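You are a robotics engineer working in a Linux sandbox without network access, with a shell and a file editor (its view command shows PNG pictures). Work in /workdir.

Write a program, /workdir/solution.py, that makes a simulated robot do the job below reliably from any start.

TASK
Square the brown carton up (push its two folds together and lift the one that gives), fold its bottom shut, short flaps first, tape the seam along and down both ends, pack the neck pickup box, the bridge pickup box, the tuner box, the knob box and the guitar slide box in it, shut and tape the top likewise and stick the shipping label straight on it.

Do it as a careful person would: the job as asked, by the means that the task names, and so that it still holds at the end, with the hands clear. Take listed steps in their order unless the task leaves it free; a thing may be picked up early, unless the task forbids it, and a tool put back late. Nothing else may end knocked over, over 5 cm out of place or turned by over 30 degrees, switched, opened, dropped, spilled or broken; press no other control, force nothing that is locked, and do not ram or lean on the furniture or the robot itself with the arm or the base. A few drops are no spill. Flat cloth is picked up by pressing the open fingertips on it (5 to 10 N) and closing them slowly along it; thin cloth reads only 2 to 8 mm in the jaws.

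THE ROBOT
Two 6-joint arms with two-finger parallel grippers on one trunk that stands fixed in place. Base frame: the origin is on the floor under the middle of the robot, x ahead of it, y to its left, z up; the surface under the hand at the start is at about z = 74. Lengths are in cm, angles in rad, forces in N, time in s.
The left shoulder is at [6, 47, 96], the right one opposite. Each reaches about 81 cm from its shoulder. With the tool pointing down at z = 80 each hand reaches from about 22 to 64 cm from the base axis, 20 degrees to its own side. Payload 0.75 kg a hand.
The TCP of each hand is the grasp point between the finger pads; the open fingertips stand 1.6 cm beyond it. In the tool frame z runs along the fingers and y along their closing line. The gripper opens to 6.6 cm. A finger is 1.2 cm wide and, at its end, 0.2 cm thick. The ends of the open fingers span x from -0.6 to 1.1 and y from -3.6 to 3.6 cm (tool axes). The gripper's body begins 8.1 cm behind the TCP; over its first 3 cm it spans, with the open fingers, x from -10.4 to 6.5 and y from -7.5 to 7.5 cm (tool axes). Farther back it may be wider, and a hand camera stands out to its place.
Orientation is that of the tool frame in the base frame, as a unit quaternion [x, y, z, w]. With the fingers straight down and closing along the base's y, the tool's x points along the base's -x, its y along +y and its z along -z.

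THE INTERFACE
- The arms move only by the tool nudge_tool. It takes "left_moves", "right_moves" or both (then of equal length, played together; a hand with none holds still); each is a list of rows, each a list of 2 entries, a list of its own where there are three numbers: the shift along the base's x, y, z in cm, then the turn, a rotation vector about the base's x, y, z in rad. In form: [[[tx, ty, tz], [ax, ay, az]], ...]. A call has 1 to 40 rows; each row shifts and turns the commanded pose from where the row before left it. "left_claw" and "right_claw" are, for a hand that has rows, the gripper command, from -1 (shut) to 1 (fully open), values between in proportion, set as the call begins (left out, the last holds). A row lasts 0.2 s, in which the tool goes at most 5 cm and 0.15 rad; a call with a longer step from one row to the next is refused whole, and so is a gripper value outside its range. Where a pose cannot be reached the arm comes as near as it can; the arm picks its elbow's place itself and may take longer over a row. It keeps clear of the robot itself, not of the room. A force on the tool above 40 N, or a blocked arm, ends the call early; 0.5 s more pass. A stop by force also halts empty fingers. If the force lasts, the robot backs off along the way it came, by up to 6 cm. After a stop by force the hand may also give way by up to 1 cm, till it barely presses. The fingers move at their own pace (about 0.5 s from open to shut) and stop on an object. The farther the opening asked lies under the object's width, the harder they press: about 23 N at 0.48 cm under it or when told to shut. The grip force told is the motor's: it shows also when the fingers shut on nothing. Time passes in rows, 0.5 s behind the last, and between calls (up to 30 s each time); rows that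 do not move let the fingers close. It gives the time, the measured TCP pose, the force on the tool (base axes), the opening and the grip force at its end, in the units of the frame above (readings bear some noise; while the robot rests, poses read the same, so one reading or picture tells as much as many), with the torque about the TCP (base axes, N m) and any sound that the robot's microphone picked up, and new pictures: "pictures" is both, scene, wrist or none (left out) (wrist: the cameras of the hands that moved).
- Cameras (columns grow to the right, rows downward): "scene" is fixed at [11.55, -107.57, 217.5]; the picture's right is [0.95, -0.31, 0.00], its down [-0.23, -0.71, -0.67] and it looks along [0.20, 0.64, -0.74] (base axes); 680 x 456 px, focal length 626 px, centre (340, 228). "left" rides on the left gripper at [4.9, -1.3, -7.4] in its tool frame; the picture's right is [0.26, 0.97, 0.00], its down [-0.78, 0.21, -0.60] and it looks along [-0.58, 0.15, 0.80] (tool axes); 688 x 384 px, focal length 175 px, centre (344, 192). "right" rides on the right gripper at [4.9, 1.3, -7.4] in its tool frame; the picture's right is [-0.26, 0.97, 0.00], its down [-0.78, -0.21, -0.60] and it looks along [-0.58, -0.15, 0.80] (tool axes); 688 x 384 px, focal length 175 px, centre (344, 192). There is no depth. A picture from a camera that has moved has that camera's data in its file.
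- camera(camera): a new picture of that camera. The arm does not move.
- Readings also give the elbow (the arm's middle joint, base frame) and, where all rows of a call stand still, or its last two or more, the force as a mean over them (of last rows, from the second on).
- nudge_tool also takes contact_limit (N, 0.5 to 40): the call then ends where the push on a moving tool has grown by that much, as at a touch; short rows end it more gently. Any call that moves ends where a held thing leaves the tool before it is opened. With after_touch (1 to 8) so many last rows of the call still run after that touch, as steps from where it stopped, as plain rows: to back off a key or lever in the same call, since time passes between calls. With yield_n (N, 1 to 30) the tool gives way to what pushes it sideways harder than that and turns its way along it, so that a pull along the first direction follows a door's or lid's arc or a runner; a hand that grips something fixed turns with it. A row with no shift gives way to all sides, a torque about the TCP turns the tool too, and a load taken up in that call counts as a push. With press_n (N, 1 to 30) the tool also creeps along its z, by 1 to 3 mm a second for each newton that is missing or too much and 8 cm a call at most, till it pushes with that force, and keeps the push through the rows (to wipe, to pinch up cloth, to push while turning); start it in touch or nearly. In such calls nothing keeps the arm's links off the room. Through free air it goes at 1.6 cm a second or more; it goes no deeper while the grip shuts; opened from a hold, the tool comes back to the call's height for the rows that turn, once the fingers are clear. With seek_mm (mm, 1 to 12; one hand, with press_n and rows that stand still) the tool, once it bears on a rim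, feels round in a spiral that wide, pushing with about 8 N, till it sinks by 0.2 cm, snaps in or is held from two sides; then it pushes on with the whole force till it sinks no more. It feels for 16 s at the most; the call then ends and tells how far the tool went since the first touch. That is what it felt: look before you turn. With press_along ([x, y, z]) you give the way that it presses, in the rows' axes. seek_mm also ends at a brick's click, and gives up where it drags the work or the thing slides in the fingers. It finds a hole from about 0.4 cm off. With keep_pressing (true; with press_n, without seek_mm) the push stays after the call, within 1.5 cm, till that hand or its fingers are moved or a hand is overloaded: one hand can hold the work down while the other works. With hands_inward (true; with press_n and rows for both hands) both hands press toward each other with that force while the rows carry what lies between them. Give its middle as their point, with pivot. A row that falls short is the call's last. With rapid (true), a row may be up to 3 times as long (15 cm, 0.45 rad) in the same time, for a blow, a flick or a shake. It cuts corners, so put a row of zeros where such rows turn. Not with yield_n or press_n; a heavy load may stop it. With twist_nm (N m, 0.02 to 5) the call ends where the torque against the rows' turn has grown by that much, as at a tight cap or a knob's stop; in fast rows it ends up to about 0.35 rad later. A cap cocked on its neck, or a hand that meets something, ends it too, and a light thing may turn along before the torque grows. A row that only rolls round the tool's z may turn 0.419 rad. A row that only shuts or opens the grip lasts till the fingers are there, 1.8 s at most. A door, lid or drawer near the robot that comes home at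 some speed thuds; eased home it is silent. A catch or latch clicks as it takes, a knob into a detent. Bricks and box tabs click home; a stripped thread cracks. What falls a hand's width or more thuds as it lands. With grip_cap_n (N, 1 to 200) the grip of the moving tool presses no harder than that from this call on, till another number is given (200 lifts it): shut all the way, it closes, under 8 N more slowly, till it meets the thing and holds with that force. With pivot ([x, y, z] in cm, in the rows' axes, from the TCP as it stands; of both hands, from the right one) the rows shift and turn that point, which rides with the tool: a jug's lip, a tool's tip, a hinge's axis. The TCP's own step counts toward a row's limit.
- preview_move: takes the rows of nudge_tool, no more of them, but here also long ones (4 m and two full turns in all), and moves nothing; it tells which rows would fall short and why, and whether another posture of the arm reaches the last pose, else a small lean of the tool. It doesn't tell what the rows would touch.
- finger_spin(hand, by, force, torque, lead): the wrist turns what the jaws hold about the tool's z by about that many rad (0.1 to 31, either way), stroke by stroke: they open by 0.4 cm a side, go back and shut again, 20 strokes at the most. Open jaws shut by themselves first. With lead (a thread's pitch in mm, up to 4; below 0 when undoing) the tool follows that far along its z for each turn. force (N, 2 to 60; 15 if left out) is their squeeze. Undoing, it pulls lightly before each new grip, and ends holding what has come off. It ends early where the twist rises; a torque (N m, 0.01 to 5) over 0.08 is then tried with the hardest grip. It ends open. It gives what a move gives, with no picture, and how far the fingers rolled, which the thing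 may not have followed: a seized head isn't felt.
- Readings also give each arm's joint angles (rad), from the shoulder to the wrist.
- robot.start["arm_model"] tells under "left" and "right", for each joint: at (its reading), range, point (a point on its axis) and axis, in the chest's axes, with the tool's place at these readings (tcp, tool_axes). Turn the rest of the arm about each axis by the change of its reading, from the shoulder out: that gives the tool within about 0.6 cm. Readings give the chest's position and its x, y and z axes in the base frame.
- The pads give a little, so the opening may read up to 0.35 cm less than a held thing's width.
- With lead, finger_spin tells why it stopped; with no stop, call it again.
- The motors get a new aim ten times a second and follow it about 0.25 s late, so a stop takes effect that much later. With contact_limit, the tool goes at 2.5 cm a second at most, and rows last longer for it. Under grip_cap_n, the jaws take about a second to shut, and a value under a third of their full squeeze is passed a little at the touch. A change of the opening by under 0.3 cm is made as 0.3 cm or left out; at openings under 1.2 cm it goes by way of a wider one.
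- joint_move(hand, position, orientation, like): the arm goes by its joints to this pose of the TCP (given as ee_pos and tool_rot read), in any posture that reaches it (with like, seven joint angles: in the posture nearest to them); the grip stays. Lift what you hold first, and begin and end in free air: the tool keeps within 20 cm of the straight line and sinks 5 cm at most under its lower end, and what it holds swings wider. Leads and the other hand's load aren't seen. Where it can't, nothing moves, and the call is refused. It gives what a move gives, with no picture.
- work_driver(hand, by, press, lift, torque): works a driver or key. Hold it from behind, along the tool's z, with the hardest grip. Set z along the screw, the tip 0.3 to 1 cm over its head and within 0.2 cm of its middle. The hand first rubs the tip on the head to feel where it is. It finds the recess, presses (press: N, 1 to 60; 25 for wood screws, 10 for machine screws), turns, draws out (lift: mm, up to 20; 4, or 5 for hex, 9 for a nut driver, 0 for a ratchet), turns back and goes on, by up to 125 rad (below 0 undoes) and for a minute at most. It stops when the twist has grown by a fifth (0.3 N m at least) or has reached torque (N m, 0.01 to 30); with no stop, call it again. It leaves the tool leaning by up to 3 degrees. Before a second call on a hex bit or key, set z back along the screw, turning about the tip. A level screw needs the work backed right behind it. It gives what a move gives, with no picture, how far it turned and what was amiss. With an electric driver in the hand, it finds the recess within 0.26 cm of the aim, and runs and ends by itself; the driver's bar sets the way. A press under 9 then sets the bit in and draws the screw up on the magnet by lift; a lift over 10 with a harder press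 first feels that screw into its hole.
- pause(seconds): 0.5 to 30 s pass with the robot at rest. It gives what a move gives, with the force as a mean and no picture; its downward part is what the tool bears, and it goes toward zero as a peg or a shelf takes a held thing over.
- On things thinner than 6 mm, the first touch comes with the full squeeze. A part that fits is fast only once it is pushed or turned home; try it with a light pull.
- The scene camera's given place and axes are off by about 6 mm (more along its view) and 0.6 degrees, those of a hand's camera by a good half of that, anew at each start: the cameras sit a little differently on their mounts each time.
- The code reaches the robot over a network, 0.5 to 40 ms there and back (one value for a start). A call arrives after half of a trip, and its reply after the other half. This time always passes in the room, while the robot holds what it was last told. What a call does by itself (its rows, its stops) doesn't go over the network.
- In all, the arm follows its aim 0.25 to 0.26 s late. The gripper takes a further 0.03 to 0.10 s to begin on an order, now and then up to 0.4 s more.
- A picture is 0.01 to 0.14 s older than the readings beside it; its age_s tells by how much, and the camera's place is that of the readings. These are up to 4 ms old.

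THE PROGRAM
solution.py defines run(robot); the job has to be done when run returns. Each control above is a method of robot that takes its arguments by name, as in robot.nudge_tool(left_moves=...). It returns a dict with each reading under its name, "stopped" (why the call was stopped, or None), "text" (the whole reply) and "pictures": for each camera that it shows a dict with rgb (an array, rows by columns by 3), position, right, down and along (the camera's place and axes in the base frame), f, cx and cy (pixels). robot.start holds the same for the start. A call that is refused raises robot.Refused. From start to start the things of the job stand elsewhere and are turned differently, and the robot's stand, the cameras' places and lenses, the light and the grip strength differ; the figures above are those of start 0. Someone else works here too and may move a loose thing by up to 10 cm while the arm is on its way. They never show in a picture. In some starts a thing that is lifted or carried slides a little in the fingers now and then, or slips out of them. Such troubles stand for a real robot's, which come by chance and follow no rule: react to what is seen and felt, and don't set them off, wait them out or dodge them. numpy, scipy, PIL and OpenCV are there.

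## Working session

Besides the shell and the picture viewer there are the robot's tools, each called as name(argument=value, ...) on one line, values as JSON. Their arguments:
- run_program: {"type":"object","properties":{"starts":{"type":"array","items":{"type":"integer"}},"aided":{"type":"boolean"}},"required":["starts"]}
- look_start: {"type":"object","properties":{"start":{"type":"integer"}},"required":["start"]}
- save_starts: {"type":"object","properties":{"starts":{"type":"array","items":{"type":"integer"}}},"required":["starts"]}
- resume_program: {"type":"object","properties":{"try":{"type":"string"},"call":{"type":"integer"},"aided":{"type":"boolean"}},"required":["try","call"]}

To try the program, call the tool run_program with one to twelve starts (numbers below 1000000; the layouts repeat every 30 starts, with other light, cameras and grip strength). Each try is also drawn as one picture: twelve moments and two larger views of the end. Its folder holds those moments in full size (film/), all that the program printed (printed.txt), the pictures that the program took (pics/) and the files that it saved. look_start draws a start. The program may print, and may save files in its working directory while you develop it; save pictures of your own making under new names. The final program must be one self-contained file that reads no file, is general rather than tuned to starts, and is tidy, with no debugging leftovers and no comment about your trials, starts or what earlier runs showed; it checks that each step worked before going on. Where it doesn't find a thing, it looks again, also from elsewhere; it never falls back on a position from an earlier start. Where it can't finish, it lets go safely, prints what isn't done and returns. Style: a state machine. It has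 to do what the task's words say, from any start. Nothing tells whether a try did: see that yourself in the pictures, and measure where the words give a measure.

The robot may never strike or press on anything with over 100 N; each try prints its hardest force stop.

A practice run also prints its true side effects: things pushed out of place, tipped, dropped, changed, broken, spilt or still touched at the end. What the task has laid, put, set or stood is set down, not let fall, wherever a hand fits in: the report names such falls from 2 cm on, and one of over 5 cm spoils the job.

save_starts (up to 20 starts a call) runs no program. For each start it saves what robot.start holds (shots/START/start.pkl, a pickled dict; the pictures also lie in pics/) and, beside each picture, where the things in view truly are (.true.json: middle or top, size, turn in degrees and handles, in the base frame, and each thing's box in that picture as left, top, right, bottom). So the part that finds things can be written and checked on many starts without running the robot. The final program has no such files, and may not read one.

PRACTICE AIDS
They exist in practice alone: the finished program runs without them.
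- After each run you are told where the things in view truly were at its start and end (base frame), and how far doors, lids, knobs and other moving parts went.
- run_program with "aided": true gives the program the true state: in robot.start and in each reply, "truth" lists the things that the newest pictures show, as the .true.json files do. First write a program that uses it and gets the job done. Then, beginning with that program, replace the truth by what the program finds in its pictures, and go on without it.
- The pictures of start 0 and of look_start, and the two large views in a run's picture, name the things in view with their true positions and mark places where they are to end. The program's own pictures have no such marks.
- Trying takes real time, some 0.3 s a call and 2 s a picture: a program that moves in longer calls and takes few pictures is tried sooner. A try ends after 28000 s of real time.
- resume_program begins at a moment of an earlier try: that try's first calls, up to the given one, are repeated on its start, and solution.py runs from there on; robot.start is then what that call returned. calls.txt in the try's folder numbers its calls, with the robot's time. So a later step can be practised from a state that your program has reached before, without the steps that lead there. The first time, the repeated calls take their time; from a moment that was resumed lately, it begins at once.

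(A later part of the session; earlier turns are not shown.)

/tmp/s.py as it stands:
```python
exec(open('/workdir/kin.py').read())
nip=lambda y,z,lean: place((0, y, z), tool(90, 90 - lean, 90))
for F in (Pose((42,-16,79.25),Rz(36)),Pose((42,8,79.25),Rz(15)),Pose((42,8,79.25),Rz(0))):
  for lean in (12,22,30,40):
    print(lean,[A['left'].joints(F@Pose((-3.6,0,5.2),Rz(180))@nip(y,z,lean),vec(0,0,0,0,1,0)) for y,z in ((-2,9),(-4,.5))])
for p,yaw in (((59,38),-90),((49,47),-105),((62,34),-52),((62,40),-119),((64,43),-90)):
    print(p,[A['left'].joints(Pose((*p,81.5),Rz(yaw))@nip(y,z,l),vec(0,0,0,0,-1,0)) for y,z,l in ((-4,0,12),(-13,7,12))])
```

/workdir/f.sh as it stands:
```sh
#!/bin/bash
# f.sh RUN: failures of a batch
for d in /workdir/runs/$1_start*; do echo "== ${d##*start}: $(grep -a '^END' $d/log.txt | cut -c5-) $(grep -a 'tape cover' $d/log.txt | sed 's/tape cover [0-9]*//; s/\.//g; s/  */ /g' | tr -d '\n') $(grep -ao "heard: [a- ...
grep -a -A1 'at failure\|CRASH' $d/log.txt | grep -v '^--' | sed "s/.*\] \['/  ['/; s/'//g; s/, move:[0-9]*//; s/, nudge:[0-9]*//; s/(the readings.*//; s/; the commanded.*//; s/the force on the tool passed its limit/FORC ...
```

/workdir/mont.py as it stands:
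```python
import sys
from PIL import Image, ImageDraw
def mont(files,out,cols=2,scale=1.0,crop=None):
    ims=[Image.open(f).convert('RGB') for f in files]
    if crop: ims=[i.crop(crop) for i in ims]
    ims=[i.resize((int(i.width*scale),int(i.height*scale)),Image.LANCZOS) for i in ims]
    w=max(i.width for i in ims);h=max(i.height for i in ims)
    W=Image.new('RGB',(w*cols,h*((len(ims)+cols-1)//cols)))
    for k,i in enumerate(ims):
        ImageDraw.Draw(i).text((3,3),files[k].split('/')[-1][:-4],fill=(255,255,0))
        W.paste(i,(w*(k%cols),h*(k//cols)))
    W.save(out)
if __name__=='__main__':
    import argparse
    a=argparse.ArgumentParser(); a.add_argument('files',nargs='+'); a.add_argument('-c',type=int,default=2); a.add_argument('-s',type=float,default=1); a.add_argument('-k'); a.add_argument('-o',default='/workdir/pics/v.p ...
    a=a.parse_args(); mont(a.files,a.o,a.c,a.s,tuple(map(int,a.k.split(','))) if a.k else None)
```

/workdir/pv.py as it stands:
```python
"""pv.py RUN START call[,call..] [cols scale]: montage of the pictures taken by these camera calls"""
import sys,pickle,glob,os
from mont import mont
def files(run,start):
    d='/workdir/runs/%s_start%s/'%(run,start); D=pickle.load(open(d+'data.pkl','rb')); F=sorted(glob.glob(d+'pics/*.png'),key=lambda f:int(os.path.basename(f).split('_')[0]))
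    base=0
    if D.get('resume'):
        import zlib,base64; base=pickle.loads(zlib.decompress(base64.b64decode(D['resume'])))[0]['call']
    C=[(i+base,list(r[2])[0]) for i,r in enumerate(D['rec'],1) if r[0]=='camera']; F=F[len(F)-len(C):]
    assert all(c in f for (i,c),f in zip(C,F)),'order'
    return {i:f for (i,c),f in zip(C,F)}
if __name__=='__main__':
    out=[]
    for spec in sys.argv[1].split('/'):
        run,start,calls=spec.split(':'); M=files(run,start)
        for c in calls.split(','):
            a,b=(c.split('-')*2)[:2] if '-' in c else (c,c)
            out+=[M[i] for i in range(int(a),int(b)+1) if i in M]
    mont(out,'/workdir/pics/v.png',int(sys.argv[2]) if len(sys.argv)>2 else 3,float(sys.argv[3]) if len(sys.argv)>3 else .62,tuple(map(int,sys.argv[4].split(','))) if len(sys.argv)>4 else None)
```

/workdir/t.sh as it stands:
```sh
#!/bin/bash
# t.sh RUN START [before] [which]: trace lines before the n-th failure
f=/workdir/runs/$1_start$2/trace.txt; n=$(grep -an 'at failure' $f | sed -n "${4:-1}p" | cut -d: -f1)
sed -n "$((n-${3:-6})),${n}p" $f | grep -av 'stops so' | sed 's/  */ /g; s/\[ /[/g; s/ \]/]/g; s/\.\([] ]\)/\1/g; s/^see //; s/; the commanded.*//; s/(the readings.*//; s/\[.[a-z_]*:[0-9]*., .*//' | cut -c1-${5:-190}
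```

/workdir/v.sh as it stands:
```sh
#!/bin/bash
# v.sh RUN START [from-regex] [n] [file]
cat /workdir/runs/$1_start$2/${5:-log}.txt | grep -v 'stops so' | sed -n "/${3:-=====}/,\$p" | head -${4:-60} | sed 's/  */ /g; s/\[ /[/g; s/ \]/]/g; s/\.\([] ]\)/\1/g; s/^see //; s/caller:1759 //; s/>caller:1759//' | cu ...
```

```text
truly, at the start (base frame, cm): brown carton middle [46.5, 13.6, 74.2], turned -108.0 degrees; neck pickup box middle [38.1, 36.4, 75.8], turned -72.0 degrees; brown carton inside top [42.2, 15.0, 82.3], turned -108.0 degrees; bridge pickup box middle [48.9, 39.1, 75.8], turned 15.0 degrees; tuner box middle [35.5, 50.1, 75.7], turned 31.0 degrees; knob box middle [48.1, 55.2, 75.3], turned 46.0 degrees; guitar slide box middle [53.3, -31.2, 75.5], turned -47.0 degrees; shipping label middle [62.7, 45.7, 81.5], turned -87.0 degrees; brown carton back bottom flap middle [32.9, 1.1, 75.1], turned to 0.0 degrees (shut 90.0, open 0.0); brown carton back wall middle [41.7, -1.6, 75.1], turned to 178.0 degrees (shut 90.0, open 0.0); brown carton front bottom flap middle [37.8, 16.4, 74.2], turned to 0.0 degrees (shut 90.0, open 0.0); brown carton left bottom flap middle [39.1, 19.1, 74.8], turned to 0.0 degrees (shut 90.0, open 0.0); brown carton back top flap middle [50.4, -4.4, 75.1], turned to 0.0 degrees (shut 90.0, open 0.0); brown carton left wall middle [47.4, 16.5, 74.8], turned to 2.0 degrees (shut 90.0, open 0.0); label feeder middle [65.3, 45.8, 77.7], turned -87.0 degrees; brown carton front top flap middle [55.2, 10.8, 74.2], turned to 0.0 degrees (shut 90.0, open 0.0)
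truly, at the end (base frame, cm): brown carton middle [50.7, 9.3, 79.2], turned -70.0 degrees; shipping label middle [39.9, 5.6, 84.5], turned -160.0 degrees; brown carton left top flap middle [40.6, 13.3, 83.9], turned to 89.7 degrees (shut 90.0, open 0.0); brown carton left wall middle [39.2, 17.1, 79.2], turned to 89.8 degrees (shut 90.0, open 0.0); brown carton front top flap middle [46.9, 8.0, 84.3], turned to 90.0 degrees (shut 90.0, open 0.0); brown carton back top flap middle [39.1, 5.2, 84.3], turned to 90.0 degrees (shut 90.0, open 0.0); brown carton back wall middle [35.3, 3.8, 79.2], turned to 90.2 degrees (shut 90.0, open 0.0); label feeder middle [65.3, 45.8, 77.7], turned -87.0 degrees; brown carton right top flap middle [45.4, -0.1, 83.9], turned to 89.7 degrees (shut 90.0, open 0.0)
truly, parts that move: brown carton back bottom flap turns from 90 (shut) to 0 (open) degrees: 0 at the start, 0 to 90.3 on the way, 90 at the end; brown carton back wall turns from 90 (shut) to 0 (open) degrees: 178 at the start, 45 to 178 on the way, 90.2 at the end; brown carton front bottom flap turns from 90 (shut) to 0 (open) degrees: 0 at the start, -0.1 to 90.3 on the way, 90 at the end; brown carton left bottom flap turns from 90 (shut) to 0 (open) degrees: 0 at the start, -21.8 to 106.4 on the way, 89.7 at the end; brown carton back top flap turns from 90 (shut) to 0 (open) degrees: 0 at the start, -90.7 to 90.3 on the way, 90 at the end; brown carton left wall turns from 90 (shut) to 0 (open) degrees: 2 at the start, 2 to 91.5 on the way, 89.8 at the end; brown carton front top flap turns from 90 (shut) to 0 (open) degrees: 0 at the start, -102.1 to 90.3 on the way, 90 at the end; brown carton right wall turns from 90 (shut) to 0 (open) degrees: 2 at the start,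 2 to 135 on the way, 89.8 at the end
END done {}

start 36: the program ran to its end; ended at 1055 s after 656 calls; force stops 0; side effects: none; picture: runs/111_start36/film.png
truly, at the start (base frame, cm): neck pickup box middle [37.1, 64.0, 75.8], turned -155.0 degrees; brown carton inside top [45.8, 27.2, 82.3], turned -110.0 degrees; bridge pickup box middle [42.1, 54.1, 75.8], turned -170.0 degrees; tuner box middle [29.5, 49.9, 75.7], turned 92.0 degrees; knob box middle [47.5, 62.1, 75.3], turned 158.0 degrees; guitar slide box middle [41.9, -28.6, 75.5], turned 86.0 degrees; shipping label middle [54.3, 48.0, 81.5], turned -90.0 degrees; brown carton back bottom flap middle [36.0, 13.8, 75.1], turned to 0.0 degrees (shut 90.0, open 0.0); brown carton back wall middle [44.5, 10.7, 75.1], turned to 178.0 degrees (shut 90.0, open 0.0); brown carton left bottom flap middle [42.8, 31.5, 74.8], turned to 0.0 degrees (shut 90.0, open 0.0); label feeder middle [56.9, 48.0, 77.7], turned -90.0 degrees; brown carton front bottom flap middle [41.4, 28.8, 74.2], turned to 0.0 degrees (shut 90.0, open 0.0); red tape gun middle [46.2, -14.3, 76.9], turned 5.0 degrees; brown carton back top flap middle [53.1, 7.6, 75.1], turned to 0.0 degrees (shut 90.0, open 0.0); brown carton left wall middle [51.0, 28.6, 74.8], turned to 2.0 degrees (shut 90.0, open 0.0); brown carton left top flap middle [59.2, 25.6, 74.8], turned to 0.0 degrees (shut 90.0, open 0.0)
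truly, at the end (base frame, cm): brown carton middle [50.7, 12.6, 79.2], turned -68.0 degrees; shipping label middle [39.7, 7.9, 84.5], turned -158.0 degrees; brown carton left top flap middle [40.4, 16.0, 83.9], turned to 89.7 degrees (shut 90.0, open 0.0); brown carton left wall middle [38.8, 19.8, 79.2], turned to 89.7 degrees (shut 90.0, open 0.0); brown carton front top flap middle [46.9, 11.0, 84.3], turned to 90.0 degrees (shut 90.0, open 0.0); brown carton back top flap middle [39.3, 7.8, 84.3], turned to 90.0 degrees (shut 90.0, open 0.0); label feeder middle [56.9, 48.0, 77.7], turned -90.0 degrees; brown carton back wall middle [35.6, 6.3, 79.2], turned to 90.3 degrees (shut 90.0, open 0.0); brown carton right top flap middle [45.8, 2.9, 83.9], turned to 89.8 degrees (shut 90.0, open 0.0)
truly, parts that move: brown carton back bottom flap turns from 90 (shut) to 0 (open) degrees: 0 at the start, 0 to 90.3 on the way, 90 at the end; brown carton back wall turns from 90 (shut) to 0 (open) degrees: 178 at the start, 45 to 178 on the way, 90.3 at the end; brown carton left bottom flap turns from 90 (shut) to 0 (open) degrees: 0 at the start, -23.1 to 106.2 on the way, 89.7 at the end; brown carton front bottom flap turns from 90 (shut) to 0 (open) degrees: 0 at the start, -0.1 to 90.3 on the way, 90 at the end; brown carton back top flap turns from 90 (shut) to 0 (open) degrees: 0 at the start, -93.8 to 90.3 on the way, 90 at the end; brown carton left wall turns from 90 (shut) to 0 (open) degrees: 2 at the start, 2 to 135 on the way, 89.7 at the end; brown carton left top flap turns from 90 (shut) to 0 (open) degrees: 0 at the start, -78.1 to 101 on the way, 89.7 at the end; brown carton front top flap turns from 90 (shut) to 0 (open) degrees: 0 at the start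, -96 to 90.3 on the way, 90 at the end
END done {}

start 38: the program ran to its end; ended at 1023 s after 638 calls; force stops 0; side effects: none; picture: runs/111_start38/film.png
truly, at the start (base frame, cm): brown carton middle [33.1, 14.1, 74.2], turned -93.0 degrees; neck pickup box middle [30.2, 41.0, 75.8], turned -123.0 degrees; brown carton inside top [28.6, 14.3, 82.3], turned -93.0 degrees; bridge pickup box middle [41.4, 40.6, 75.8], turned -59.0 degrees; tuner box middle [31.3, 54.5, 75.7], turned 59.0 degrees; knob box middle [42.5, 60.3, 75.3], turned 175.0 degrees; guitar slide box middle [43.2, -33.6, 75.5], turned -19.0 degrees; shipping label middle [51.9, 43.7, 81.5], turned -75.0 degrees; brown carton back wall middle [32.2, -1.9, 75.1], turned to 178.0 degrees (shut 90.0, open 0.0); brown carton back bottom flap middle [23.1, -1.4, 75.1], turned to 0.0 degrees (shut 90.0, open 0.0); brown carton back top flap middle [41.3, -2.4, 75.1], turned to 0.0 degrees (shut 90.0, open 0.0); brown carton front bottom flap middle [23.9, 14.6, 74.2], turned to 0.0 degrees (shut 90.0, open 0.0); brown carton left wall middle [33.2, 17.1, 74.8], turned to 2.0 degrees (shut 90.0, open 0.0); brown carton left bottom flap middle [24.5, 17.5, 74.8], turned to 0.0 degrees (shut 90.0, open 0.0); brown carton front top flap middle [42.2, 13.6, 74.2], turned to 0.0 degrees (shut 90.0, open 0.0); brown carton left top flap middle [41.9, 16.6, 74.8], turned to 0.0 degrees (shut 90.0, open 0.0)
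truly, at the end (base frame, cm): brown carton middle [49.6, 9.5, 79.2], turned -66.0 degrees; shipping label middle [38.5, 5.6, 84.5], turned -156.0 degrees; brown carton left top flap middle [39.2, 12.6, 83.9], turned to 89.8 degrees (shut 90.0, open 0.0); brown carton left wall middle [37.5, 16.3, 79.2], turned to 89.8 degrees (shut 90.0, open 0.0); label feeder middle [54.4, 44.3, 77.7], turned -75.0 degrees; brown carton front top flap middle [45.9, 7.8, 84.3], turned to 90.0 degrees (shut 90.0, open 0.0); brown carton back top flap middle [38.4, 4.4, 84.3], turned to 89.9 degrees (shut 90.0, open 0.0); brown carton back wall middle [34.7, 2.7, 79.2], turned to 90.2 degrees (shut 90.0, open 0.0); brown carton right top flap middle [45.1, -0.4, 83.9], turned to 89.8 degrees (shut 90.0, open 0.0)
truly, parts that move: brown carton back wall turns from 90 (shut) to 0 (open) degrees: 178 at the start, 45 to 178 on the way, 90.2 at the end; brown carton back bottom flap turns from 90 (shut) to 0 (open) degrees: 0 at the start, 0 to 90.3 on the way, 90 at the end; brown carton back top flap turns from 90 (shut) to 0 (open) degrees: 0 at the start, -90.1 to 90.3 on the way, 89.9 at the end; brown carton front bottom flap turns from 90 (shut) to 0 (open) degrees: 0 at the start, -0.1 to 90.3 on the way, 90 at the end; brown carton left wall turns from 90 (shut) to 0 (open) degrees: 2 at the start, 2 to 135 on the way, 89.8 at the end; brown carton left bottom flap turns from 90 (shut) to 0 (open) degrees: 0 at the start, -23.7 to 107.5 on the way, 89.7 at the end; brown carton front top flap turns from 90 (shut) to 0 (open) degrees: 0 at the start, -95.7 to 90.3 on the way, 90 at the end; brown carton left top flap turns from 90 (shut) to 0 (open) degrees: 0 at the start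, -74.5 to 103.1 on the way, 89.8 at the end
END done {}

start 39: the program ran to its end; ended at 1032 s after 650 calls; force stops 0; side effects: none; picture: runs/111_start39/film.png
truly, at the start (base frame, cm): brown carton middle [43.8, 14.0, 74.2], turned -90.0 degrees; neck pickup box middle [50.1, 52.0, 75.8], turned -2.0 degrees; brown carton inside top [39.3, 14.0, 82.3], turned -90.0 degrees; bridge pickup box middle [35.5, 34.9, 75.8], turned 162.0 degrees; tuner box middle [28.7, 44.9, 75.7], turned 91.0 degrees; knob box middle [61.7, 25.6, 75.3], turned -106.0 degrees; guitar slide box middle [45.7, -43.9, 75.5], turned 77.0 degrees; shipping label middle [54.3, 38.0, 81.5], turned -90.0 degrees; label feeder middle [56.9, 38.0, 77.7], turned -90.0 degrees; brown carton back bottom flap middle [34.7, -2.0, 75.1], turned to 0.0 degrees (shut 90.0, open 0.0); brown carton back wall middle [43.8, -2.0, 75.1], turned to 178.0 degrees (shut 90.0, open 0.0); brown carton front bottom flap middle [34.7, 14.0, 74.2], turned to 0.0 degrees (shut 90.0, open 0.0); brown carton left bottom flap middle [35.1, 17.0, 74.8], turned to 0.0 degrees (shut 90.0, open 0.0); brown carton left wall middle [43.8, 17.0, 74.8], turned to 2.0 degrees (shut 90.0, open 0.0); brown carton back top flap middle [52.9, -2.0, 75.1], turned to 0.0 degrees (shut 90.0, open 0.0); brown carton left top flap middle [52.5, 17.0, 74.8], turned to 0.0 degrees (shut 90.0, open 0.0)
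truly, at the end (base frame, cm): brown carton middle [50.3, 2.9, 79.2], turned -70.0 degrees; shipping label middle [39.0, -0.3, 84.5], turned -162.0 degrees; label feeder middle [56.9, 38.0, 77.7], turned -90.0 degrees; brown carton left wall middle [38.8, 10.6, 79.2], turned to 89.7 degrees (shut 90.0, open 0.0); brown carton left top flap middle [40.2, 6.8, 83.9], turned to 89.8 degrees (shut 90.0, open 0.0); brown carton front top flap middle [46.4, 1.5, 84.3], turned to 90.1 degrees (shut 90.0, open 0.0); brown carton back top flap middle [38.7, -1.3, 84.3], turned to 90.0 degrees (shut 90.0, open 0.0)
truly, parts that move: brown carton back bottom flap turns from 90 (shut) to 0 (open) degrees: 0 at the start, 0 to 90.3 on the way, 90 at the end; brown carton back wall turns from 90 (shut) to 0 (open) degrees: 178 at the start, 45 to 178 on the way, 90.3 at the end; brown carton front bottom flap turns from 90 (shut) to 0 (open) degrees: 0 at the start, -0.1 to 90.3 on the way, 90 at the end; brown carton left bottom flap turns from 90 (shut) to 0 (open) degrees: 0 at the start, -21.5 to 107.1 on the way, 89.7 at the end; brown carton left wall turns from 90 (shut) to 0 (open) degrees: 2 at the start, 2 to 90.9 on the way, 89.7 at the end; brown carton back top flap turns from 90 (shut) to 0 (open) degrees: 0 at the start, -94.7 to 90.3 on the way, 90 at the end; brown carton left top flap turns from 90 (shut) to 0 (open) degrees: 0 at the start, -66.7 to 109.3 on the way, 89.8 at the end; brown carton right bottom flap turns from 90 (shut) to 0 (open) degrees: -0 at the start, -22 to 106.5 on the way, 89.7 at the end
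pack_boxes: stopped in row 3 (left hand): the held thing left the tool; the commanded pose is now the measured one
return_gun: stopped in row 6 (right hand): the held thing left the tool; the commanded pose is now the measured one
END done {'pack_boxes': 1, 'return_gun': 1}

start 46: the program ran to its end; ended at 1038 s after 648 calls; force stops 0; side effects: none; picture: runs/111_start46/film.png
truly, at the start (base frame, cm): brown carton middle [38.3, 13.3, 74.2], turned -68.0 degrees; neck pickup box middle [47.1, 32.4, 75.8], turned -16.0 degrees; brown carton inside top [34.2, 11.6, 82.3], turned -68.0 degrees; bridge pickup box middle [64.8, 9.1, 75.8], turned -76.0 degrees; tuner box middle [36.2, 52.9, 75.7], turned 89.0 degrees; knob box middle [63.1, 32.8, 75.3], turned -141.0 degrees; guitar slide box middle [51.8, -40.9, 75.5], turned 28.0 degrees; shipping label middle [48.8, 47.1, 81.5], turned -105.0 degrees; label feeder middle [51.3, 46.4, 77.7], turned -105.0 degrees; brown carton left top flap middle [45.3, 19.3, 74.8], turned to 0.0 degrees (shut 90.0, open 0.0); brown carton left wall middle [37.2, 16.1, 74.8], turned to 2.0 degrees (shut 90.0, open 0.0); brown carton front top flap middle [46.8, 16.7, 74.2], turned to 0.0 degrees (shut 90.0, open 0.0); brown carton left bottom flap middle [29.1, 12.8, 74.8], turned to 0.0 degrees (shut 90.0, open 0.0); brown carton front bottom flap middle [29.9, 9.9, 74.2], turned to 0.0 degrees (shut 90.0, open 0.0); red tape gun middle [44.9, -22.6, 76.9], turned 9.0 degrees
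truly, at the end (base frame, cm): shipping label middle [39.6, 0.5, 84.5], turned -159.0 degrees; label feeder middle [51.3, 46.4, 77.7], turned -105.0 degrees; brown carton left top flap middle [40.2, 8.5, 83.9], turned to 89.8 degrees (shut 90.0, open 0.0); brown carton left wall middle [38.8, 12.3, 79.2], turned to 89.8 degrees (shut 90.0, open 0.0); brown carton front top flap middle [46.6, 3.3, 84.3], turned to 90.1 degrees (shut 90.0, open 0.0); brown carton back top flap middle [38.9, 0.4, 84.3], turned to 90.1 degrees (shut 90.0, open 0.0); brown carton back wall middle [35.0, -1.0, 79.2], turned to 90.2 degrees (shut 90.0, open 0.0)
truly, parts that move: brown carton left top flap turns from 90 (shut) to 0 (open) degrees: 0 at the start, -71.6 to 104.2 on the way, 89.8 at the end; brown carton left wall turns from 90 (shut) to 0 (open) degrees: 2 at the start, 2 to 91.3 on the way, 89.8 at the end; brown carton front top flap turns from 90 (shut) to 0 (open) degrees: 0 at the start, -96.8 to 90.3 on the way, 90.1 at the end; brown carton left bottom flap turns from 90 (shut) to 0 (open) degrees: 0 at the start, -21.5 to 108.6 on the way, 89.7 at the end; brown carton front bottom flap turns from 90 (shut) to 0 (open) degrees: 0 at the start, -0.1 to 90.3 on the way, 90 at the end; brown carton back bottom flap turns from 90 (shut) to 0 (open) degrees: 0 at the start, 0 to 90.3 on the way, 89.9 at the end; brown carton back wall turns from 90 (shut) to 0 (open) degrees: 178 at the start, 45 to 178 on the way, 90.2 at the end; brown carton back top flap turns from 90 (shut) to 0 (open) degrees: 0 at the start, -98 to 90.3 on the way, 90.1 at the end
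END done {}

start 49: the program ran to its end; ended at 1017 s after 623 calls; force stops 0; side effects: none; picture: runs/111_start49/film.png
truly, at the start (base frame, cm): brown carton middle [44.3, 12.1, 74.2], turned -99.0 degrees; neck pickup box middle [47.7, 54.4, 75.8], turned -116.0 degrees; brown carton inside top [39.9, 12.8, 82.3], turned -99.0 degrees; bridge pickup box middle [38.2, 45.2, 75.8], turned 81.0 degrees; tuner box middle [48.7, 40.1, 75.7], turned 6.0 degrees; knob box middle [65.9, 23.2, 75.3], turned 102.0 degrees; guitar slide box middle [55.4, -41.5, 75.5], turned 161.0 degrees; shipping label middle [60.9, 38.6, 81.5], turned -72.0 degrees; brown carton back bottom flap middle [32.9, -2.3, 75.1], turned to 0.0 degrees (shut 90.0, open 0.0); brown carton right bottom flap middle [32.8, -5.4, 74.5], turned to -0.0 degrees (shut 90.0, open 0.0); brown carton back wall middle [41.9, -3.7, 75.1], turned to 178.0 degrees (shut 90.0, open 0.0); brown carton back top flap middle [51.0, -5.1, 75.1], turned to 0.0 degrees (shut 90.0, open 0.0); brown carton front bottom flap middle [35.3, 13.5, 74.2], turned to 0.0 degrees (shut 90.0, open 0.0); brown carton left bottom flap middle [36.1, 16.4, 74.8], turned to 0.0 degrees (shut 90.0, open 0.0); brown carton left wall middle [44.8, 15.1, 74.8], turned to 2.0 degrees (shut 90.0, open 0.0); brown carton front top flap middle [53.3, 10.8, 74.2], turned to 0.0 degrees (shut 90.0, open 0.0)
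truly, at the end (base frame, cm): shipping label middle [38.7, 0.1, 84.5], turned -160.0 degrees; brown carton left wall middle [38.4, 11.1, 79.2], turned to 89.6 degrees (shut 90.0, open 0.0); brown carton left top flap middle [39.8, 7.3, 83.9], turned to 89.8 degrees (shut 90.0, open 0.0); label feeder middle [63.4, 39.4, 77.7], turned -72.0 degrees; brown carton front top flap middle [46.1, 2.1, 84.3], turned to 90.0 degrees (shut 90.0, open 0.0); brown carton back top flap middle [38.5, -0.9, 84.3], turned to 90.0 degrees (shut 90.0, open 0.0)
truly, parts that move: brown carton back bottom flap turns from 90 (shut) to 0 (open) degrees: 0 at the start, -0.7 to 90.3 on the way, 90 at the end; brown carton right bottom flap turns from 90 (shut) to 0 (open) degrees: -0 at the start, -20.8 to 110.2 on the way, 89.7 at the end; brown carton back wall turns from 90 (shut) to 0 (open) degrees: 178 at the start, 45 to 178 on the way, 90.4 at the end; brown carton back top flap turns from 90 (shut) to 0 (open) degrees: 0 at the start, -96 to 90.3 on the way, 90 at the end; brown carton front bottom flap turns from 90 (shut) to 0 (open) degrees: 0 at the start, -0.5 to 90.3 on the way, 90 at the end; brown carton left bottom flap turns from 90 (shut) to 0 (open) degrees: 0 at the start, -18.9 to 107.9 on the way, 89.7 at the end; brown carton left wall turns from 90 (shut) to 0 (open) degrees: 2 at the start, 2 to 91 on the way, 89.6 at the end; brown carton front top flap turns from 90 (shut) to 0 (open) degrees: 0 at the start, -101.7 to 90.3 on the way, 90 at the end
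END done {}

start 41: the program ran to its end; ended at 1188 s after 742 calls; force stops 0; side effects: none; picture: runs/111_start41/film.png
truly, at the start (base frame, cm): neck pickup box middle [35.7, 33.9, 75.8], turned 57.0 degrees; brown carton inside top [44.3, 14.0, 82.3], turned -90.0 degrees; bridge pickup box middle [45.3, 34.0, 75.8], turned -90.0 degrees; tuner box middle [40.6, 47.0, 75.7], turned -9.0 degrees; knob box middle [39.4, 54.5, 75.3], turned 178.0 degrees; guitar slide box middle [52.8, -38.6, 75.5], turned 140.0 degrees; shipping label middle [59.3, 38.0, 81.5], turned -90.0 degrees; brown carton back bottom flap middle [39.7, -2.0, 75.1], turned to 0.0 degrees (shut 90.0, open 0.0); brown carton front bottom flap middle [39.7, 14.0, 74.2], turned to 0.0 degrees (shut 90.0, open 0.0); brown carton left bottom flap middle [40.1, 17.0, 74.8], turned to 0.0 degrees (shut 90.0, open 0.0); brown carton back wall middle [48.8, -2.0, 75.1], turned to 178.0 degrees (shut 90.0, open 0.0); brown carton left wall middle [48.8, 17.0, 74.8], turned to 2.0 degrees (shut 90.0, open 0.0); brown carton back top flap middle [57.9, -2.0, 75.1], turned to 0.0 degrees (shut 90.0, open 0.0); brown carton front top flap middle [57.9, 14.0, 74.2], turned to 0.0 degrees (shut 90.0, open 0.0); brown carton left top flap middle [57.5, 17.0, 74.8], turned to 0.0 degrees (shut 90.0, open 0.0); red tape gun middle [51.2, -24.3, 76.9], turned 5.0 degrees
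truly, at the end (base frame, cm): brown carton middle [50.1, 2.9, 79.2], turned -67.0 degrees; shipping label middle [39.3, -1.6, 84.5], turned -158.0 degrees; brown carton left wall middle [38.3, 10.1, 79.2], turned to 89.8 degrees (shut 90.0, open 0.0); brown carton left top flap middle [39.8, 6.3, 83.9], turned to 89.8 degrees (shut 90.0, open 0.0); label feeder middle [61.9, 38.0, 77.7], turned -90.0 degrees; brown carton front top flap middle [46.4, 1.3, 84.3], turned to 90.1 degrees (shut 90.0, open 0.0); brown carton back top flap middle [38.8, -1.9, 84.3], turned to 90.0 degrees (shut 90.0, open 0.0)
truly, parts that move: brown carton back bottom flap turns from 90 (shut) to 0 (open) degrees: 0 at the start, 0 to 90.3 on the way, 90 at the end; brown carton front bottom flap turns from 90 (shut) to 0 (open) degrees: 0 at the start, -0.1 to 90.3 on the way, 90 at the end; brown carton left bottom flap turns from 90 (shut) to 0 (open) degrees: 0 at the start, -22.4 to 105 on the way, 89.7 at the end; brown carton back wall turns from 90 (shut) to 0 (open) degrees: 178 at the start, 45 to 178 on the way, 90.2 at the end; brown carton left wall turns from 90 (shut) to 0 (open) degrees: 2 at the start, 2 to 90.9 on the way, 89.8 at the end; brown carton back top flap turns from 90 (shut) to 0 (open) degrees: 0 at the start, -91.5 to 90.3 on the way, 90 at the end; brown carton front top flap turns from 90 (shut) to 0 (open) degrees: 0 at the start, -96.7 to 90.3 on the way, 90.1 at the end; brown carton left top flap turns from 90 (shut) to 0 (open) degrees: 0 at the start, -75.3 to 103 on the way, 89.8 at the end
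square_up: the fold did not give
square_up: the fold did not give
pack_boxes: stopped in row 4 (left hand): the held thing left the tool; the commanded pose is now the measured one
END done {'square_up': 2, 'pack_boxes': 1}

start 44: the program ran to its end; ended at 700 s after 464 calls; force stops 0; side effects: none; picture: runs/111_start44/film.png
truly, at the start (base frame, cm): brown carton middle [43.8, 19.0, 74.2], turned -90.0 degrees; neck pickup box middle [31.8, 43.4, 75.8], turned 170.0 degrees; brown carton inside top [39.3, 19.0, 82.3], turned -90.0 degrees; bridge pickup box middle [44.5, 40.9, 75.8], turned 154.0 degrees; tuner box middle [30.4, 53.4, 75.7], turned -125.0 degrees; knob box middle [60.1, 31.7, 75.3], turned -90.0 degrees; guitar slide box middle [35.6, -31.2, 75.5], turned -26.0 degrees; shipping label middle [54.3, 43.0, 81.5], turned -90.0 degrees; brown carton back bottom flap middle [34.7, 3.0, 75.1], turned to 0.0 degrees (shut 90.0, open 0.0); brown carton right bottom flap middle [35.1, 0.0, 74.5], turned to -0.0 degrees (shut 90.0, open 0.0); brown carton back wall middle [43.8, 3.0, 75.1], turned to 178.0 degrees (shut 90.0, open 0.0); brown carton front bottom flap middle [34.7, 19.0, 74.2], turned to 0.0 degrees (shut 90.0, open 0.0); brown carton right wall middle [43.8, 0.0, 74.5], turned to 2.0 degrees (shut 90.0, open 0.0); brown carton left bottom flap middle [35.0, 22.0, 74.8], turned to 0.0 degrees (shut 90.0, open 0.0); brown carton left wall middle [43.8, 22.0, 74.8], turned to 2.0 degrees (shut 90.0, open 0.0); brown carton back top flap middle [52.9, 3.0, 75.1], turned to 0.0 degrees (shut 90.0, open 0.0)
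truly, at the end (base frame, cm): brown carton middle [48.2, 0.7, 79.2], turned -88.0 degrees; neck pickup box middle [41.3, -7.5, 76.5], turned -177.0 degrees; brown carton inside top [40.0, 0.4, 74.8], turned -88.0 degrees; bridge pickup box middle [42.4, -1.6, 76.4], turned -177.0 degrees; tuner box middle [41.1, 4.8, 76.4], turned -179.0 degrees; knob box middle [40.8, 4.2, 79.4], turned 2.0 degrees; guitar slide box middle [35.5, -40.0, 75.5], turned 14.0 degrees; shipping label middle [54.3, 43.0, 81.5], turned -90.0 degrees; brown carton right top flap middle [40.5, -13.2, 87.2], turned to -36.6 degrees (shut 90.0, open 0.0); brown carton front top flap middle [51.2, 0.8, 87.1], turned to -47.1 degrees (shut 90.0, open 0.0); brown carton right wall middle [40.4, -10.8, 79.2], turned to 89.8 degrees (shut 90.0, open 0.0); brown carton back top flap middle [28.8, 0.0, 87.0], turned to -48.5 degrees (shut 90.0, open 0.0); brown carton back wall middle [31.9, 0.1, 79.2], turned to 90.2 degrees (shut 90.0, open 0.0); brown carton left top flap middle [39.6, 13.9, 87.2], turned to -34.9 degrees (shut 90.0, open 0.0); brown carton right bottom flap middle [40.2, -6.7, 74.5], turned to 89.7 degrees (shut 90.0, open 0.0); brown carton front bottom flap middle [44.1, 0.5, 74.2], turned to 90.0 degrees (shut 90.0, open 0.0)
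truly, parts that move: brown carton back bottom flap turns from 90 (shut) to 0 (open) degrees: 0 at the start, -0.1 to 90.3 on the way, 90 at the end; brown carton right bottom flap turns from 90 (shut) to 0 (open) degrees: -0 at the start, -22 to 106.1 on the way, 89.7 at the end; brown carton back wall turns from 90 (shut) to 0 (open) degrees: 178 at the start, 45 to 178 on the way, 90.2 at the end; brown carton front bottom flap turns from 90 (shut) to 0 (open) degrees: 0 at the start, -0.1 to 90.3 on the way, 90 at the end; brown carton right wall turns from 90 (shut) to 0 (open) degrees: 2 at the start, 2 to 135 on the way, 89.8 at the end; brown carton left bottom flap turns from 90 (shut) to 0 (open) degrees: 0 at the start, -23.3 to 108.4 on the way, 89.7 at the end; brown carton left wall turns from 90 (shut) to 0 (open) degrees: 2 at the start, 2 to 91.1 on the way, 89.8 at the end; brown carton back top flap turns from 90 (shut) to 0 (open) degrees: 0 at the start, -97.4 to 2.2 on the way, -48.5 at the end
pack_boxes: stopped in row 3 (left hand): the held thing left the tool; the commanded pose is now the measured one
pack_boxes: the guitar slide box is not to be found
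pack_boxes: the guitar slide box is not to be found
END pack_boxes {'pack_boxes': 3}

start 45: the program ran to its end; ended at 279 s after 194 calls; force stops 0; side effects: none; picture: runs/111_start45/film.png
truly, at the start (base frame, cm): brown carton middle [43.2, 8.9, 74.2], turned -78.0 degrees; neck pickup box middle [34.9, 30.2, 75.8], turned -80.0 degrees; brown carton inside top [38.9, 8.0, 82.3], turned -78.0 degrees; bridge pickup box middle [45.3, 34.0, 75.8], turned -90.0 degrees; tuner box middle [53.3, 53.9, 75.7], turned 165.0 degrees; knob box middle [47.7, 44.8, 75.3], turned -101.0 degrees; guitar slide box middle [57.9, -41.3, 75.5], turned 153.0 degrees; shipping label middle [61.2, 36.4, 81.5], turned -70.0 degrees; brown carton back bottom flap middle [37.6, -8.6, 75.1], turned to 0.0 degrees (shut 90.0, open 0.0); brown carton back wall middle [46.5, -6.8, 75.1], turned to 178.0 degrees (shut 90.0, open 0.0); brown carton front bottom flap middle [34.3, 7.0, 74.2], turned to 0.0 degrees (shut 90.0, open 0.0); brown carton left bottom flap middle [34.1, 10.0, 74.8], turned to 0.0 degrees (shut 90.0, open 0.0); brown carton left wall middle [42.6, 11.8, 74.8], turned to 2.0 degrees (shut 90.0, open 0.0); label feeder middle [63.7, 37.3, 77.7], turned -70.0 degrees; brown carton back top flap middle [55.4, -4.9, 75.1], turned to 0.0 degrees (shut 90.0, open 0.0); brown carton front top flap middle [52.2, 10.7, 74.2], turned to 0.0 degrees (shut 90.0, open 0.0)
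truly, at the end (base frame, cm): brown carton middle [43.9, 21.0, 88.6], turned -58.0 degrees; neck pickup box middle [34.9, 30.2, 75.8], turned -80.0 degrees; brown carton inside top [51.2, 24.7, 93.0], turned -58.0 degrees; bridge pickup box middle [45.3, 34.2, 75.8], turned -89.0 degrees; tuner box middle [53.3, 53.9, 75.7], turned 165.0 degrees; knob box middle [47.7, 44.8, 75.3], turned -101.0 degrees; guitar slide box middle [57.9, -41.3, 75.5], turned 153.0 degrees; shipping label middle [61.2, 36.4, 81.5], turned -70.0 degrees; brown carton left bottom flap middle [47.5, 30.7, 94.4], turned to 87.6 degrees (shut 90.0, open 0.0); brown carton left wall middle [45.0, 34.8, 90.3], turned to 90.5 degrees (shut 90.0, open 0.0); brown carton front bottom flap middle [45.7, 20.5, 97.4], turned to 19.3 degrees (shut 90.0, open 0.0); brown carton back bottom flap middle [55.7, 27.1, 96.2], turned to 49.4 degrees (shut 90.0, open 0.0); brown carton left top flap middle [44.3, 35.8, 81.6], turned to 1.3 degrees (shut 90.0, open 0.0); brown carton back wall middle [57.7, 29.7, 88.6], turned to 89.5 degrees (shut 90.0, open 0.0); brown carton right bottom flap middle [54.8, 18.7, 92.4], turned to 86.6 degrees (shut 90.0, open 0.0); brown carton front top flap middle [43.2, 22.1, 79.6], turned to 0.6 degrees (shut 90.0, open 0.0)
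truly, parts that move: brown carton back bottom flap turns from 90 (shut) to 0 (open) degrees: 0 at the start, 0 to 90.3 on the way, 49.4 at the end; brown carton back wall turns from 90 (shut) to 0 (open) degrees: 178 at the start, 45 to 178 on the way, 89.5 at the end; brown carton front bottom flap turns from 90 (shut) to 0 (open) degrees: 0 at the start, -0.1 to 47.9 on the way, 19.3 at the end; brown carton left bottom flap turns from 90 (shut) to 0 (open) degrees: 0 at the start, -21.1 to 110 on the way, 87.6 at the end; brown carton left wall turns from 90 (shut) to 0 (open) degrees: 2 at the start, 2 to 92 on the way, 90.5 at the end; brown carton back top flap turns from 90 (shut) to 0 (open) degrees: 0 at the start, 0 to 0.6 on the way, 0.6 at the end; brown carton front top flap turns from 90 (shut) to 0 (open) degrees: 0 at the start, -4.2 to 2.8 on the way, 0.6 at the end; brown carton left top flap turns from 90 (shut) to 0 (open) degrees: 0 at the start, 0 to 1.3 on the way, 1.3 at the end
fold_bottom: stopped in row 4 (left hand): the arm was blocked; the commanded pose is now the measured one
fold_bottom: the right hand cannot reach [ 59.  -5. 105.]
fold_bottom: the carton is not to be seen
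END fold_bottom {'fold_bottom': 3}
```

```bash
cd /workdir; ./f.sh 111 | sed 's/; the commanded.*//' | cut -c1-190; python3 fin.py 111 1
```

```text
== 31: pack_boxes 631.4 cpu 29 {'pack_boxes': 3}  [100 100 100] RS
  [pack_boxes:1853, pack:1653, pick:1179] row 4 (left hand): FORCE at 50 N
  [pack_boxes:1853, pack:1653, pick:1179] row 4 (left hand): FORCE at 52 N
  [pack_boxes:1853, pack:1653, pick:1179] row 4 (left hand): FORCE at 54 N
  [pack_boxes:1853, pack:1653, pick:1179] row 4 (left hand): FORCE at 50 N 
== 32: pack_boxes 529.2 cpu 22 {'pack_boxes': 3}  [100 100 100] RS
 at failure p121 None
  [pack_boxes:1853, pack:1653, pick:1172, find:1030] the neck pickup box is not to be found at failure p132 None
  [pack_boxes:1853, pack:1653, pick:1172, find:1030] the neck pickup box is not to be found at failure p143 None
  [pack_boxes:1853, pack:1653, pick:1172, find:1030] the neck pickup box is not to be found at failure p154 None
  [pack_boxes:1853, pack:1653, pick:1172, find:1030] the neck pickup box is not to be found 
== 34: done 1060.0 cpu 47 {'pack_boxes': 1, 'put_label': 1}  [100 100 100] [100 100 100] RSRSrS
  [pack_boxes:1853, pack:1653, pick:1182] row 3 (left hand): the held thing left the tool
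  [put_label:1871, peel_label:1691] row 3 (left hand): FORCE at 40 N 
== 35: done 1014.4 cpu 40 {}  [100 100 100] [100 100 100] RSRSrrS
== 36: done 1055.1 cpu 40 {}  [100 100 100] [100 100 100] RSRSrrS
== 38: done 1022.9 cpu 42 {}  [100 100 100] [100 100 100] RSRSrrS
== 39: done 1032.4 cpu 46 {'pack_boxes': 1, 'return_gun': 1}  [100 100 100] [100 100 100] RSrSRSrrS
  [pack_boxes:1853, pack:1653, pick:1182] row 3 (left hand): the held thing left the tool
  [return_gun:1880, move_gun:1135, take_gun:1124] row 6 (right hand): the held thing left the tool 
== 41: done 1187.8 cpu 56 {'square_up': 2, 'pack_boxes': 1}  [100 100 100] [100 100 100] RSRSrS
  [square_up:1820] the fold did not give
  [square_up:1820] the fold did not give
  [pack_boxes:1853, pack:1662, travel:388] row 4 (left hand): the held thing left the tool 
== 44: pack_boxes 700.0 cpu 30 {'pack_boxes': 3}  [100 100 100] RS
  [pack_boxes:1853, pack:1653, pick:1182] row 3 (left hand): the held thing left the tool
  [pack_boxes:1853, pack:1653, pick:1172, find:1030] the guitar slide box is not to be found
  [pack_boxes:1853, pack:1653, pick:1172, find:1030] the guitar slide box is not to be found
  [pack_boxes:1853, pack:1653, pick:1172, find:1030] the guitar slide box is not to be found 
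== 45: fold_bottom 278.1 cpu 19 {'fold_bottom': 3}  
  [fold_bottom:1827, fold_longs:1427] row 4 (left hand): the arm was blocked
  [fold_bottom:1827, fold_longs:1412, follow:265] the right hand cannot reach
  [ 59. -5. 105.]
  [fold_bottom:1826, fold_shorts:1386, see_carton:1076] the carton is not to be seen
  [fold_bottom:1826, fold_shorts:1386, see_carton:1076] the carton is not to be seen 
== 46: done 1037.8 cpu 45 {}  [100 100 100] [100 100 100] RSrSRSrS
== 49: done 1017.0 cpu 42 {}  [100 100 100] [100 100 100] RSrSRSrrS
34 label [-3.4 0.6 5.3] -1 t0 gun 0.4 0 n[1.1 -7.7 -2.7] t0 b[1.5 -2.1 -2.8] t6 t[1.3 4.3 -2.8] t0 k[1.2 3.6 0.2] t0 g[0.9 -1.6 0.5] t6
35 label [-3.2 0.1 5.3] 0 t0 gun 1.3 0 n[1.7 -7.8 -2.7] t0 b[1.7 -2. -2.8] t6 t[1.3 4.5 -2.8] t0 k[1. 4.1 0.2] t0 g[1.3 -1.6 0.5] t6
36 label [-3.8 -0.1 5.3] -1 t0 gun 0.8 0 n[1.8 -7.6 -2.7] t0 b[1.6 -1.7 -2.8] t5 t[1.4 4.5 -2.8] t0 k[1.9 4.1 0.2] t0 g[0.9 -1.3 0.4] t5
38 label [-3.5 1. 5.3] -0 t0 gun 0.8 0 n[1.5 -8.3 -2.7] t0 b[2.5 -2.4 -2.8] t6 t[1.3 4.2 -2.8] t0 k[0.7 3.6 0.2] t0 g[1.2 -1.4 0.4] t6
39 label [-3.5 0.8 5.3] -2 t0 gun 0.6 0 n[1.5 -7.9 -2.7] t0 b[1.6 -2.1 -2.8] t6 t[1.4 4.8 -2.8] t0 k[0.6 3.8 0.2] t0 g[1. -1.7 0.5] t6
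41 label [-3.5 -0. 5.3] -0 t0 gun 0.2 0 n[1.7 -7.8 -2.7] t0 b[1.5 -1.9 -2.8] t6 t[0.1 4.2 -2.8] t0 k[1.2 3.7 0.2] t0 g[0.9 -1.8 0.5] t6
46 label [-3.3 -0.2 5.3] 1 t0 gun 0.2 1 n[1.3 -8. -2.7] t0 b[1.9 -2.2 -2.8] t6 t[-0.2 4.5 -2.8] t0 k[1.2 3.9 0.2] t0 g[1.1 -1.5 0.5] t6
49 label [-3.6 0.8 5.3] -0 t0 gun 0.4 1 n[2.7 -7.4 -2.7] t0 b[1.4 -1.8 -2.8] t6 t[1.2 4.5 -2.8] t0 k[0.7 3.5 0.2] t0 g[1.2 -1.5 0.5] t5
```

```bash
cd /workdir; ./t.sh 111 31 10 1; echo; ./v.sh 111 32 '== pack_boxes' 7; grep -a "neck" runs/111_start32/log.txt | head -2 | cut -c1-140; echo; grep -a "guitar" runs/111_start44/log.txt | cut -c1-140 | sed 's/  */ /g' | head -12; echo; ./t.sh 111 45 16 1
```

```text
341 556 pack_boxes:1853>pack:1671 l[1.1 3.5 12.5]>[-0.2 -0.1 0.2] F[3 -5 -4] w5.9 [41.4 0.1 79.2] y2.5 t0 w90 [-36 -36 -46 -51]
find:1028 #343 p130 sl q0.78/49 m10 z4 knob b [47 44.5 258.4] d[-0.3 1] 0 t0 z-0.0
344 562 close_on:1036>hover:1170 l[5.6 46.8 3]>[0.3 -0 -0.8] F[0 1 4] w6.6 [41.4 0.1 79.2] y2.7 t0 w90 [-36 ? ? ?]
345 563 close_on:1036>hover:1171 l[7.3 45.2 -1.4]>[-0.2 0.3 0.1] F[-7 0 4] w6.6 [41.4 0.1 79.2] y2.7 t0 w90 [-36 ? ? ?]
346 564 close_on:1036>hover:1171 l[7.3 45.5 -1.1]>[-0.2 -0.1 -0.1] F[8 1 -6] w6.6 [41.4 0.1 79.2] y2.7 t0 w90 [-36 ? ? ?]
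close_on:1037 #348 p132 sl q0.66/139 m21 z2 knob b [46.9 44.4 78.7] d[-0.4 0.9] 1 t0 z-0.0
349 565 pack:1653>pick:1178 l[7 44.8 -1.7]>[0.1 0.2 0] F[7 0 -5] w6.6 [41.4 0 79.2] y2.6 t0 w90 [-36 ? ? ?]
350 566 pack:1653>pick:1178 l[7.1 45 -1.7]>[0.1 -0 0.1] F[8 0 -5] w6.6 [41.4 0.1 79.2] y2.7 t0 w90 [-36 ? ? ?]
STOP 351 pack:1653>pick:1179 stopped in row 4 (left hand): the force on the tool passed its limit at 50 N 
351 567 pack:1653>pick:1179 l[8.1 44.6 -3.8]>[0.3 -0.4 -1] F[-2 1 8] w6.6 [41.4 0 79.2] y2.6 t0 w90 [-36 ? ? ?]
 at failure p135 [41.4 0 79.2] y2.6 t0 w90 [-36 ? ? ?] 

===== pack_boxes call 280 t 472.4 cpu 19
find:1028 #282 p112 sl REJECT q0.34/86 m2 z1 neck p [37.3 33 94.5] d[0.1 0] -1 t0 z-0.0
find:1028 #285 p114 sl REJECT q0.34/86 m2 z1 neck p [37.3 33.1 94.7] d[0.1 0.1] -0 t0 z-0.0
find:1028 #288 p116 sl REJECT q0.29/32 m1 z0 neck p [37.2 32.9 94.1] d[-0 -0.1] -1 t0 z-0.0
find:1028 #291 p118 sl REJECT q0.35/29 m1 z1 neck p [37.3 39.8 83.2] d[0.1 6.8] -12 t0 z-0.0
 at failure p121 None ['pack_boxes:1853', 'pack:1653', 'pick:1172', 'find:1030']
!!! pack_boxes: the neck pickup box is not to be found
see survey:1786 #5 p5 rsl q0.56/130 m12 z6 neck p [37.2 32.7 93.8] d[ 0.  -0.3] -1 t0 z-0.0
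see find:1028 #282 p112 sl REJECT q0.34/86 m2 z1 neck p [37.3 33.  94.5] d[0.1 0. ] -1 t0 z-0.0

see survey:1786 #5 p5 rsl q0.41/90 m5 z1 guitar [ 35.7 -31.2 154.2] d[ 0.1 -0. ] 0 t0 z0.0
see find:1028 #25 p15 sr q0.47/44 m4 z0 guitar [ 35.8 -31.2 154.9] d[0.2 0. ] 1 t0 z0.0
see close_on:1037 #29 p17 sr q0.38/99 m4 z1 guitar [ 35.8 -31.3 153.4] d[ 0.2 -0.1] -1 t0 z0.0
see move_aside:1216 #41 p20 sr q0.54/62 m8 z0 guitar [ 35.9 -40.1 11.1] [7.2 3. 3. ] d[ 0.4 -0.1] -3 t0 z0.0
see find:1028 #416 p152 sr REJECT q0.25/17 m0 z0 guitar [ 35.9 -40.1 13.9] d[ 0.4 -0.1] -0 t0 z0.0
see find:1028 #419 p154 sr REJECT q0.31/41 m1 z0 guitar [ 35.6 -40.2 12.5] d[ 0.1 -0.2] -2 t0 z0.0
see find:1028 #422 p156 sr REJECT q0.00/0 m0 z0 guitar [ 35.9 -40.1 11.1] d[ 0.4 -0.1] -3 t0 z0.0
see find:1028 #425 p158 sr REJECT q0.28/31 m1 z0 guitar [30.7 -7. 91.8] d[-4.8 33. ] 78 t0 z0.0
!!! pack_boxes: the guitar slide box is not to be found
see find:1028 #434 p163 sr REJECT q0.32/9 m1 z1 guitar [ 34. -42.5 83.1] d[-1.5 -2.5] 69 t0 z0.0
see find:1028 #437 p165 sr REJECT q0.32/44 m1 z0 guitar [ 35.7 -40.2 12.7] d[ 0.2 -0.2] -1 t0 z0.0
see find:1028 #440 p167 sr REJECT q0.00/0 m0 z0 guitar [ 35.9 -40.1 11.1] d[ 0.4 -0.1] -3 t0 z0.0

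fold_longs:1408 #122 p54 sr q0.65/502 m69 z7 box [43 0.1 -2.5] w89 [96 84 43 -3] d[-0.1 -0.3] 0.0 | true t0 w89 [95 85 42 0] z0.1
123 182 fold_bottom:1827>fold_longs:1412 r[12.5 -1.9 11]>[0.2 -0.1 0.1] F[-12 -8 -2] w0.0 [43.1 0.4 87.1] y-2.4 t0 w89 [95 85 42 0]
124 187 fold_bottom:1827>fold_longs:1413 r[3.2 -1.8 10.5]>[-0.6 0.3 -1.2] F[11 9 4] w0.0 [42.9 0.3 87.1] y-2.8 t0 w89 [95 87 43 47]
125 190 fold_bottom:1827>fold_longs:1415 l[-8 6.8 5.3]>[0.1 0.1 0.2] F[4 -2 6] w0.3 [42.8 0.3 87.1] y-3.3 t0 w90 [88 87 22 47]
fold_longs:1416 #128 p57 lrs q0.52/680 m59 z7 box [42.9 0.1 -3.9] w90 [90 88 24 47] d[0 -0.1] -0.6 | true t0 w90 [88 87 22 47] z0.0
129 194 fold_bottom:1827>fold_longs:1417 r[3.1 -7.6 6.6]>[-0.5 0.3 -1.2] F[2 0 9] w0.0 [42.7 0 87.1] y-4.0 t0 w89 [89 89 22 79]
130 195 fold_bottom:1827>fold_longs:1418 P11 r[2.8 -7.3 5.7]>[-0.2 -0 -0.3] F[0 -1 10] w0.0 [42.7 0 87.1] y-4.0 t0 w89 [90 90 22 90]
131 198 fold_bottom:1827>fold_longs:1420 l[-8.2 6.4 5.3]>[0.3 0.2 0.3] F[-2 2 0] w3.0 [43.5 -0 87.1] y-5.1 t0 w90 [95 90 21 90]
132 200 fold_bottom:1827>fold_longs:1421 l[-7.2 14 6.5]>[-0.1 -0.2 1.1] F[9 -4 -3] w3.0 [42.9 5 87.1] y-14.0 t0 w88 [89 90 18 87]
fold_longs:1422 #135 p60 lrs REJECT q0.32/656 m-1 z12 box [42.5 2.7 -13.4] w90 [90 97 19 92] d[-0.4 -2.3] 0.5 | true t0 w88 [89 90 18 87] z-0.0
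fold_longs:1422 #135 p60 lrs q0.66/637 m92 z4 box [43 4.7 -14.1] w88 [88 86 20 90] d[0.1 -0.2] -0.1 | true t0 w88 [89 90 18 87] z0.0
136 205 fold_bottom:1827>fold_longs:1424 l[-9.9 4.1 11.6]>[-1 -0.8 0.3] F[-7 10 -1] w0.4 [42.8 3.6 93] y-3.9 t12 w92 [88 85 12 47]
137 210 fold_bottom:1827>fold_longs:1425 l[1.1 6.5 8.3]>[-3.6 -2.8 -3.5] F[0 20 28] w0.2 [53.1 2.9 89] y-9.6 t8 w92 [89 85 2 47]
138 211 fold_bottom:1827>fold_longs:1426 P6 l[0.5 6.4 8.3]>[-2.9 -2.8 -3.4] F[-4 18 11] w0.2 [52.6 3 89.2] y-9.1 t9 w92 [89 85 5 47]
STOP 139 fold_bottom:1827>fold_longs:1427 stopped in row 4 (left hand): the arm was blocked
139 213 fold_bottom:1827>fold_longs:1427 l[0.4 6.6 8]>[-5.3 9.6 5.6] F[7 -2 0] w0.2 r[7.1 -11.9 4]>[-1.9 -1.8 9.7] F[-3 -2 2] w0.0 [52.4 3.2 88.7] y-8.2 t7 w92 [89 85 6 47]
 at failure p63 [52.4 3.3 88.7] y-8.3 t7 w92 [89 85 6 47] 
```

```bash
cd /workdir; python3 pv.py 111:32:281,282/111:44:419,29/111:31:348/111:45:126,127,133,134 3 .75
```

```text
(no output)
```

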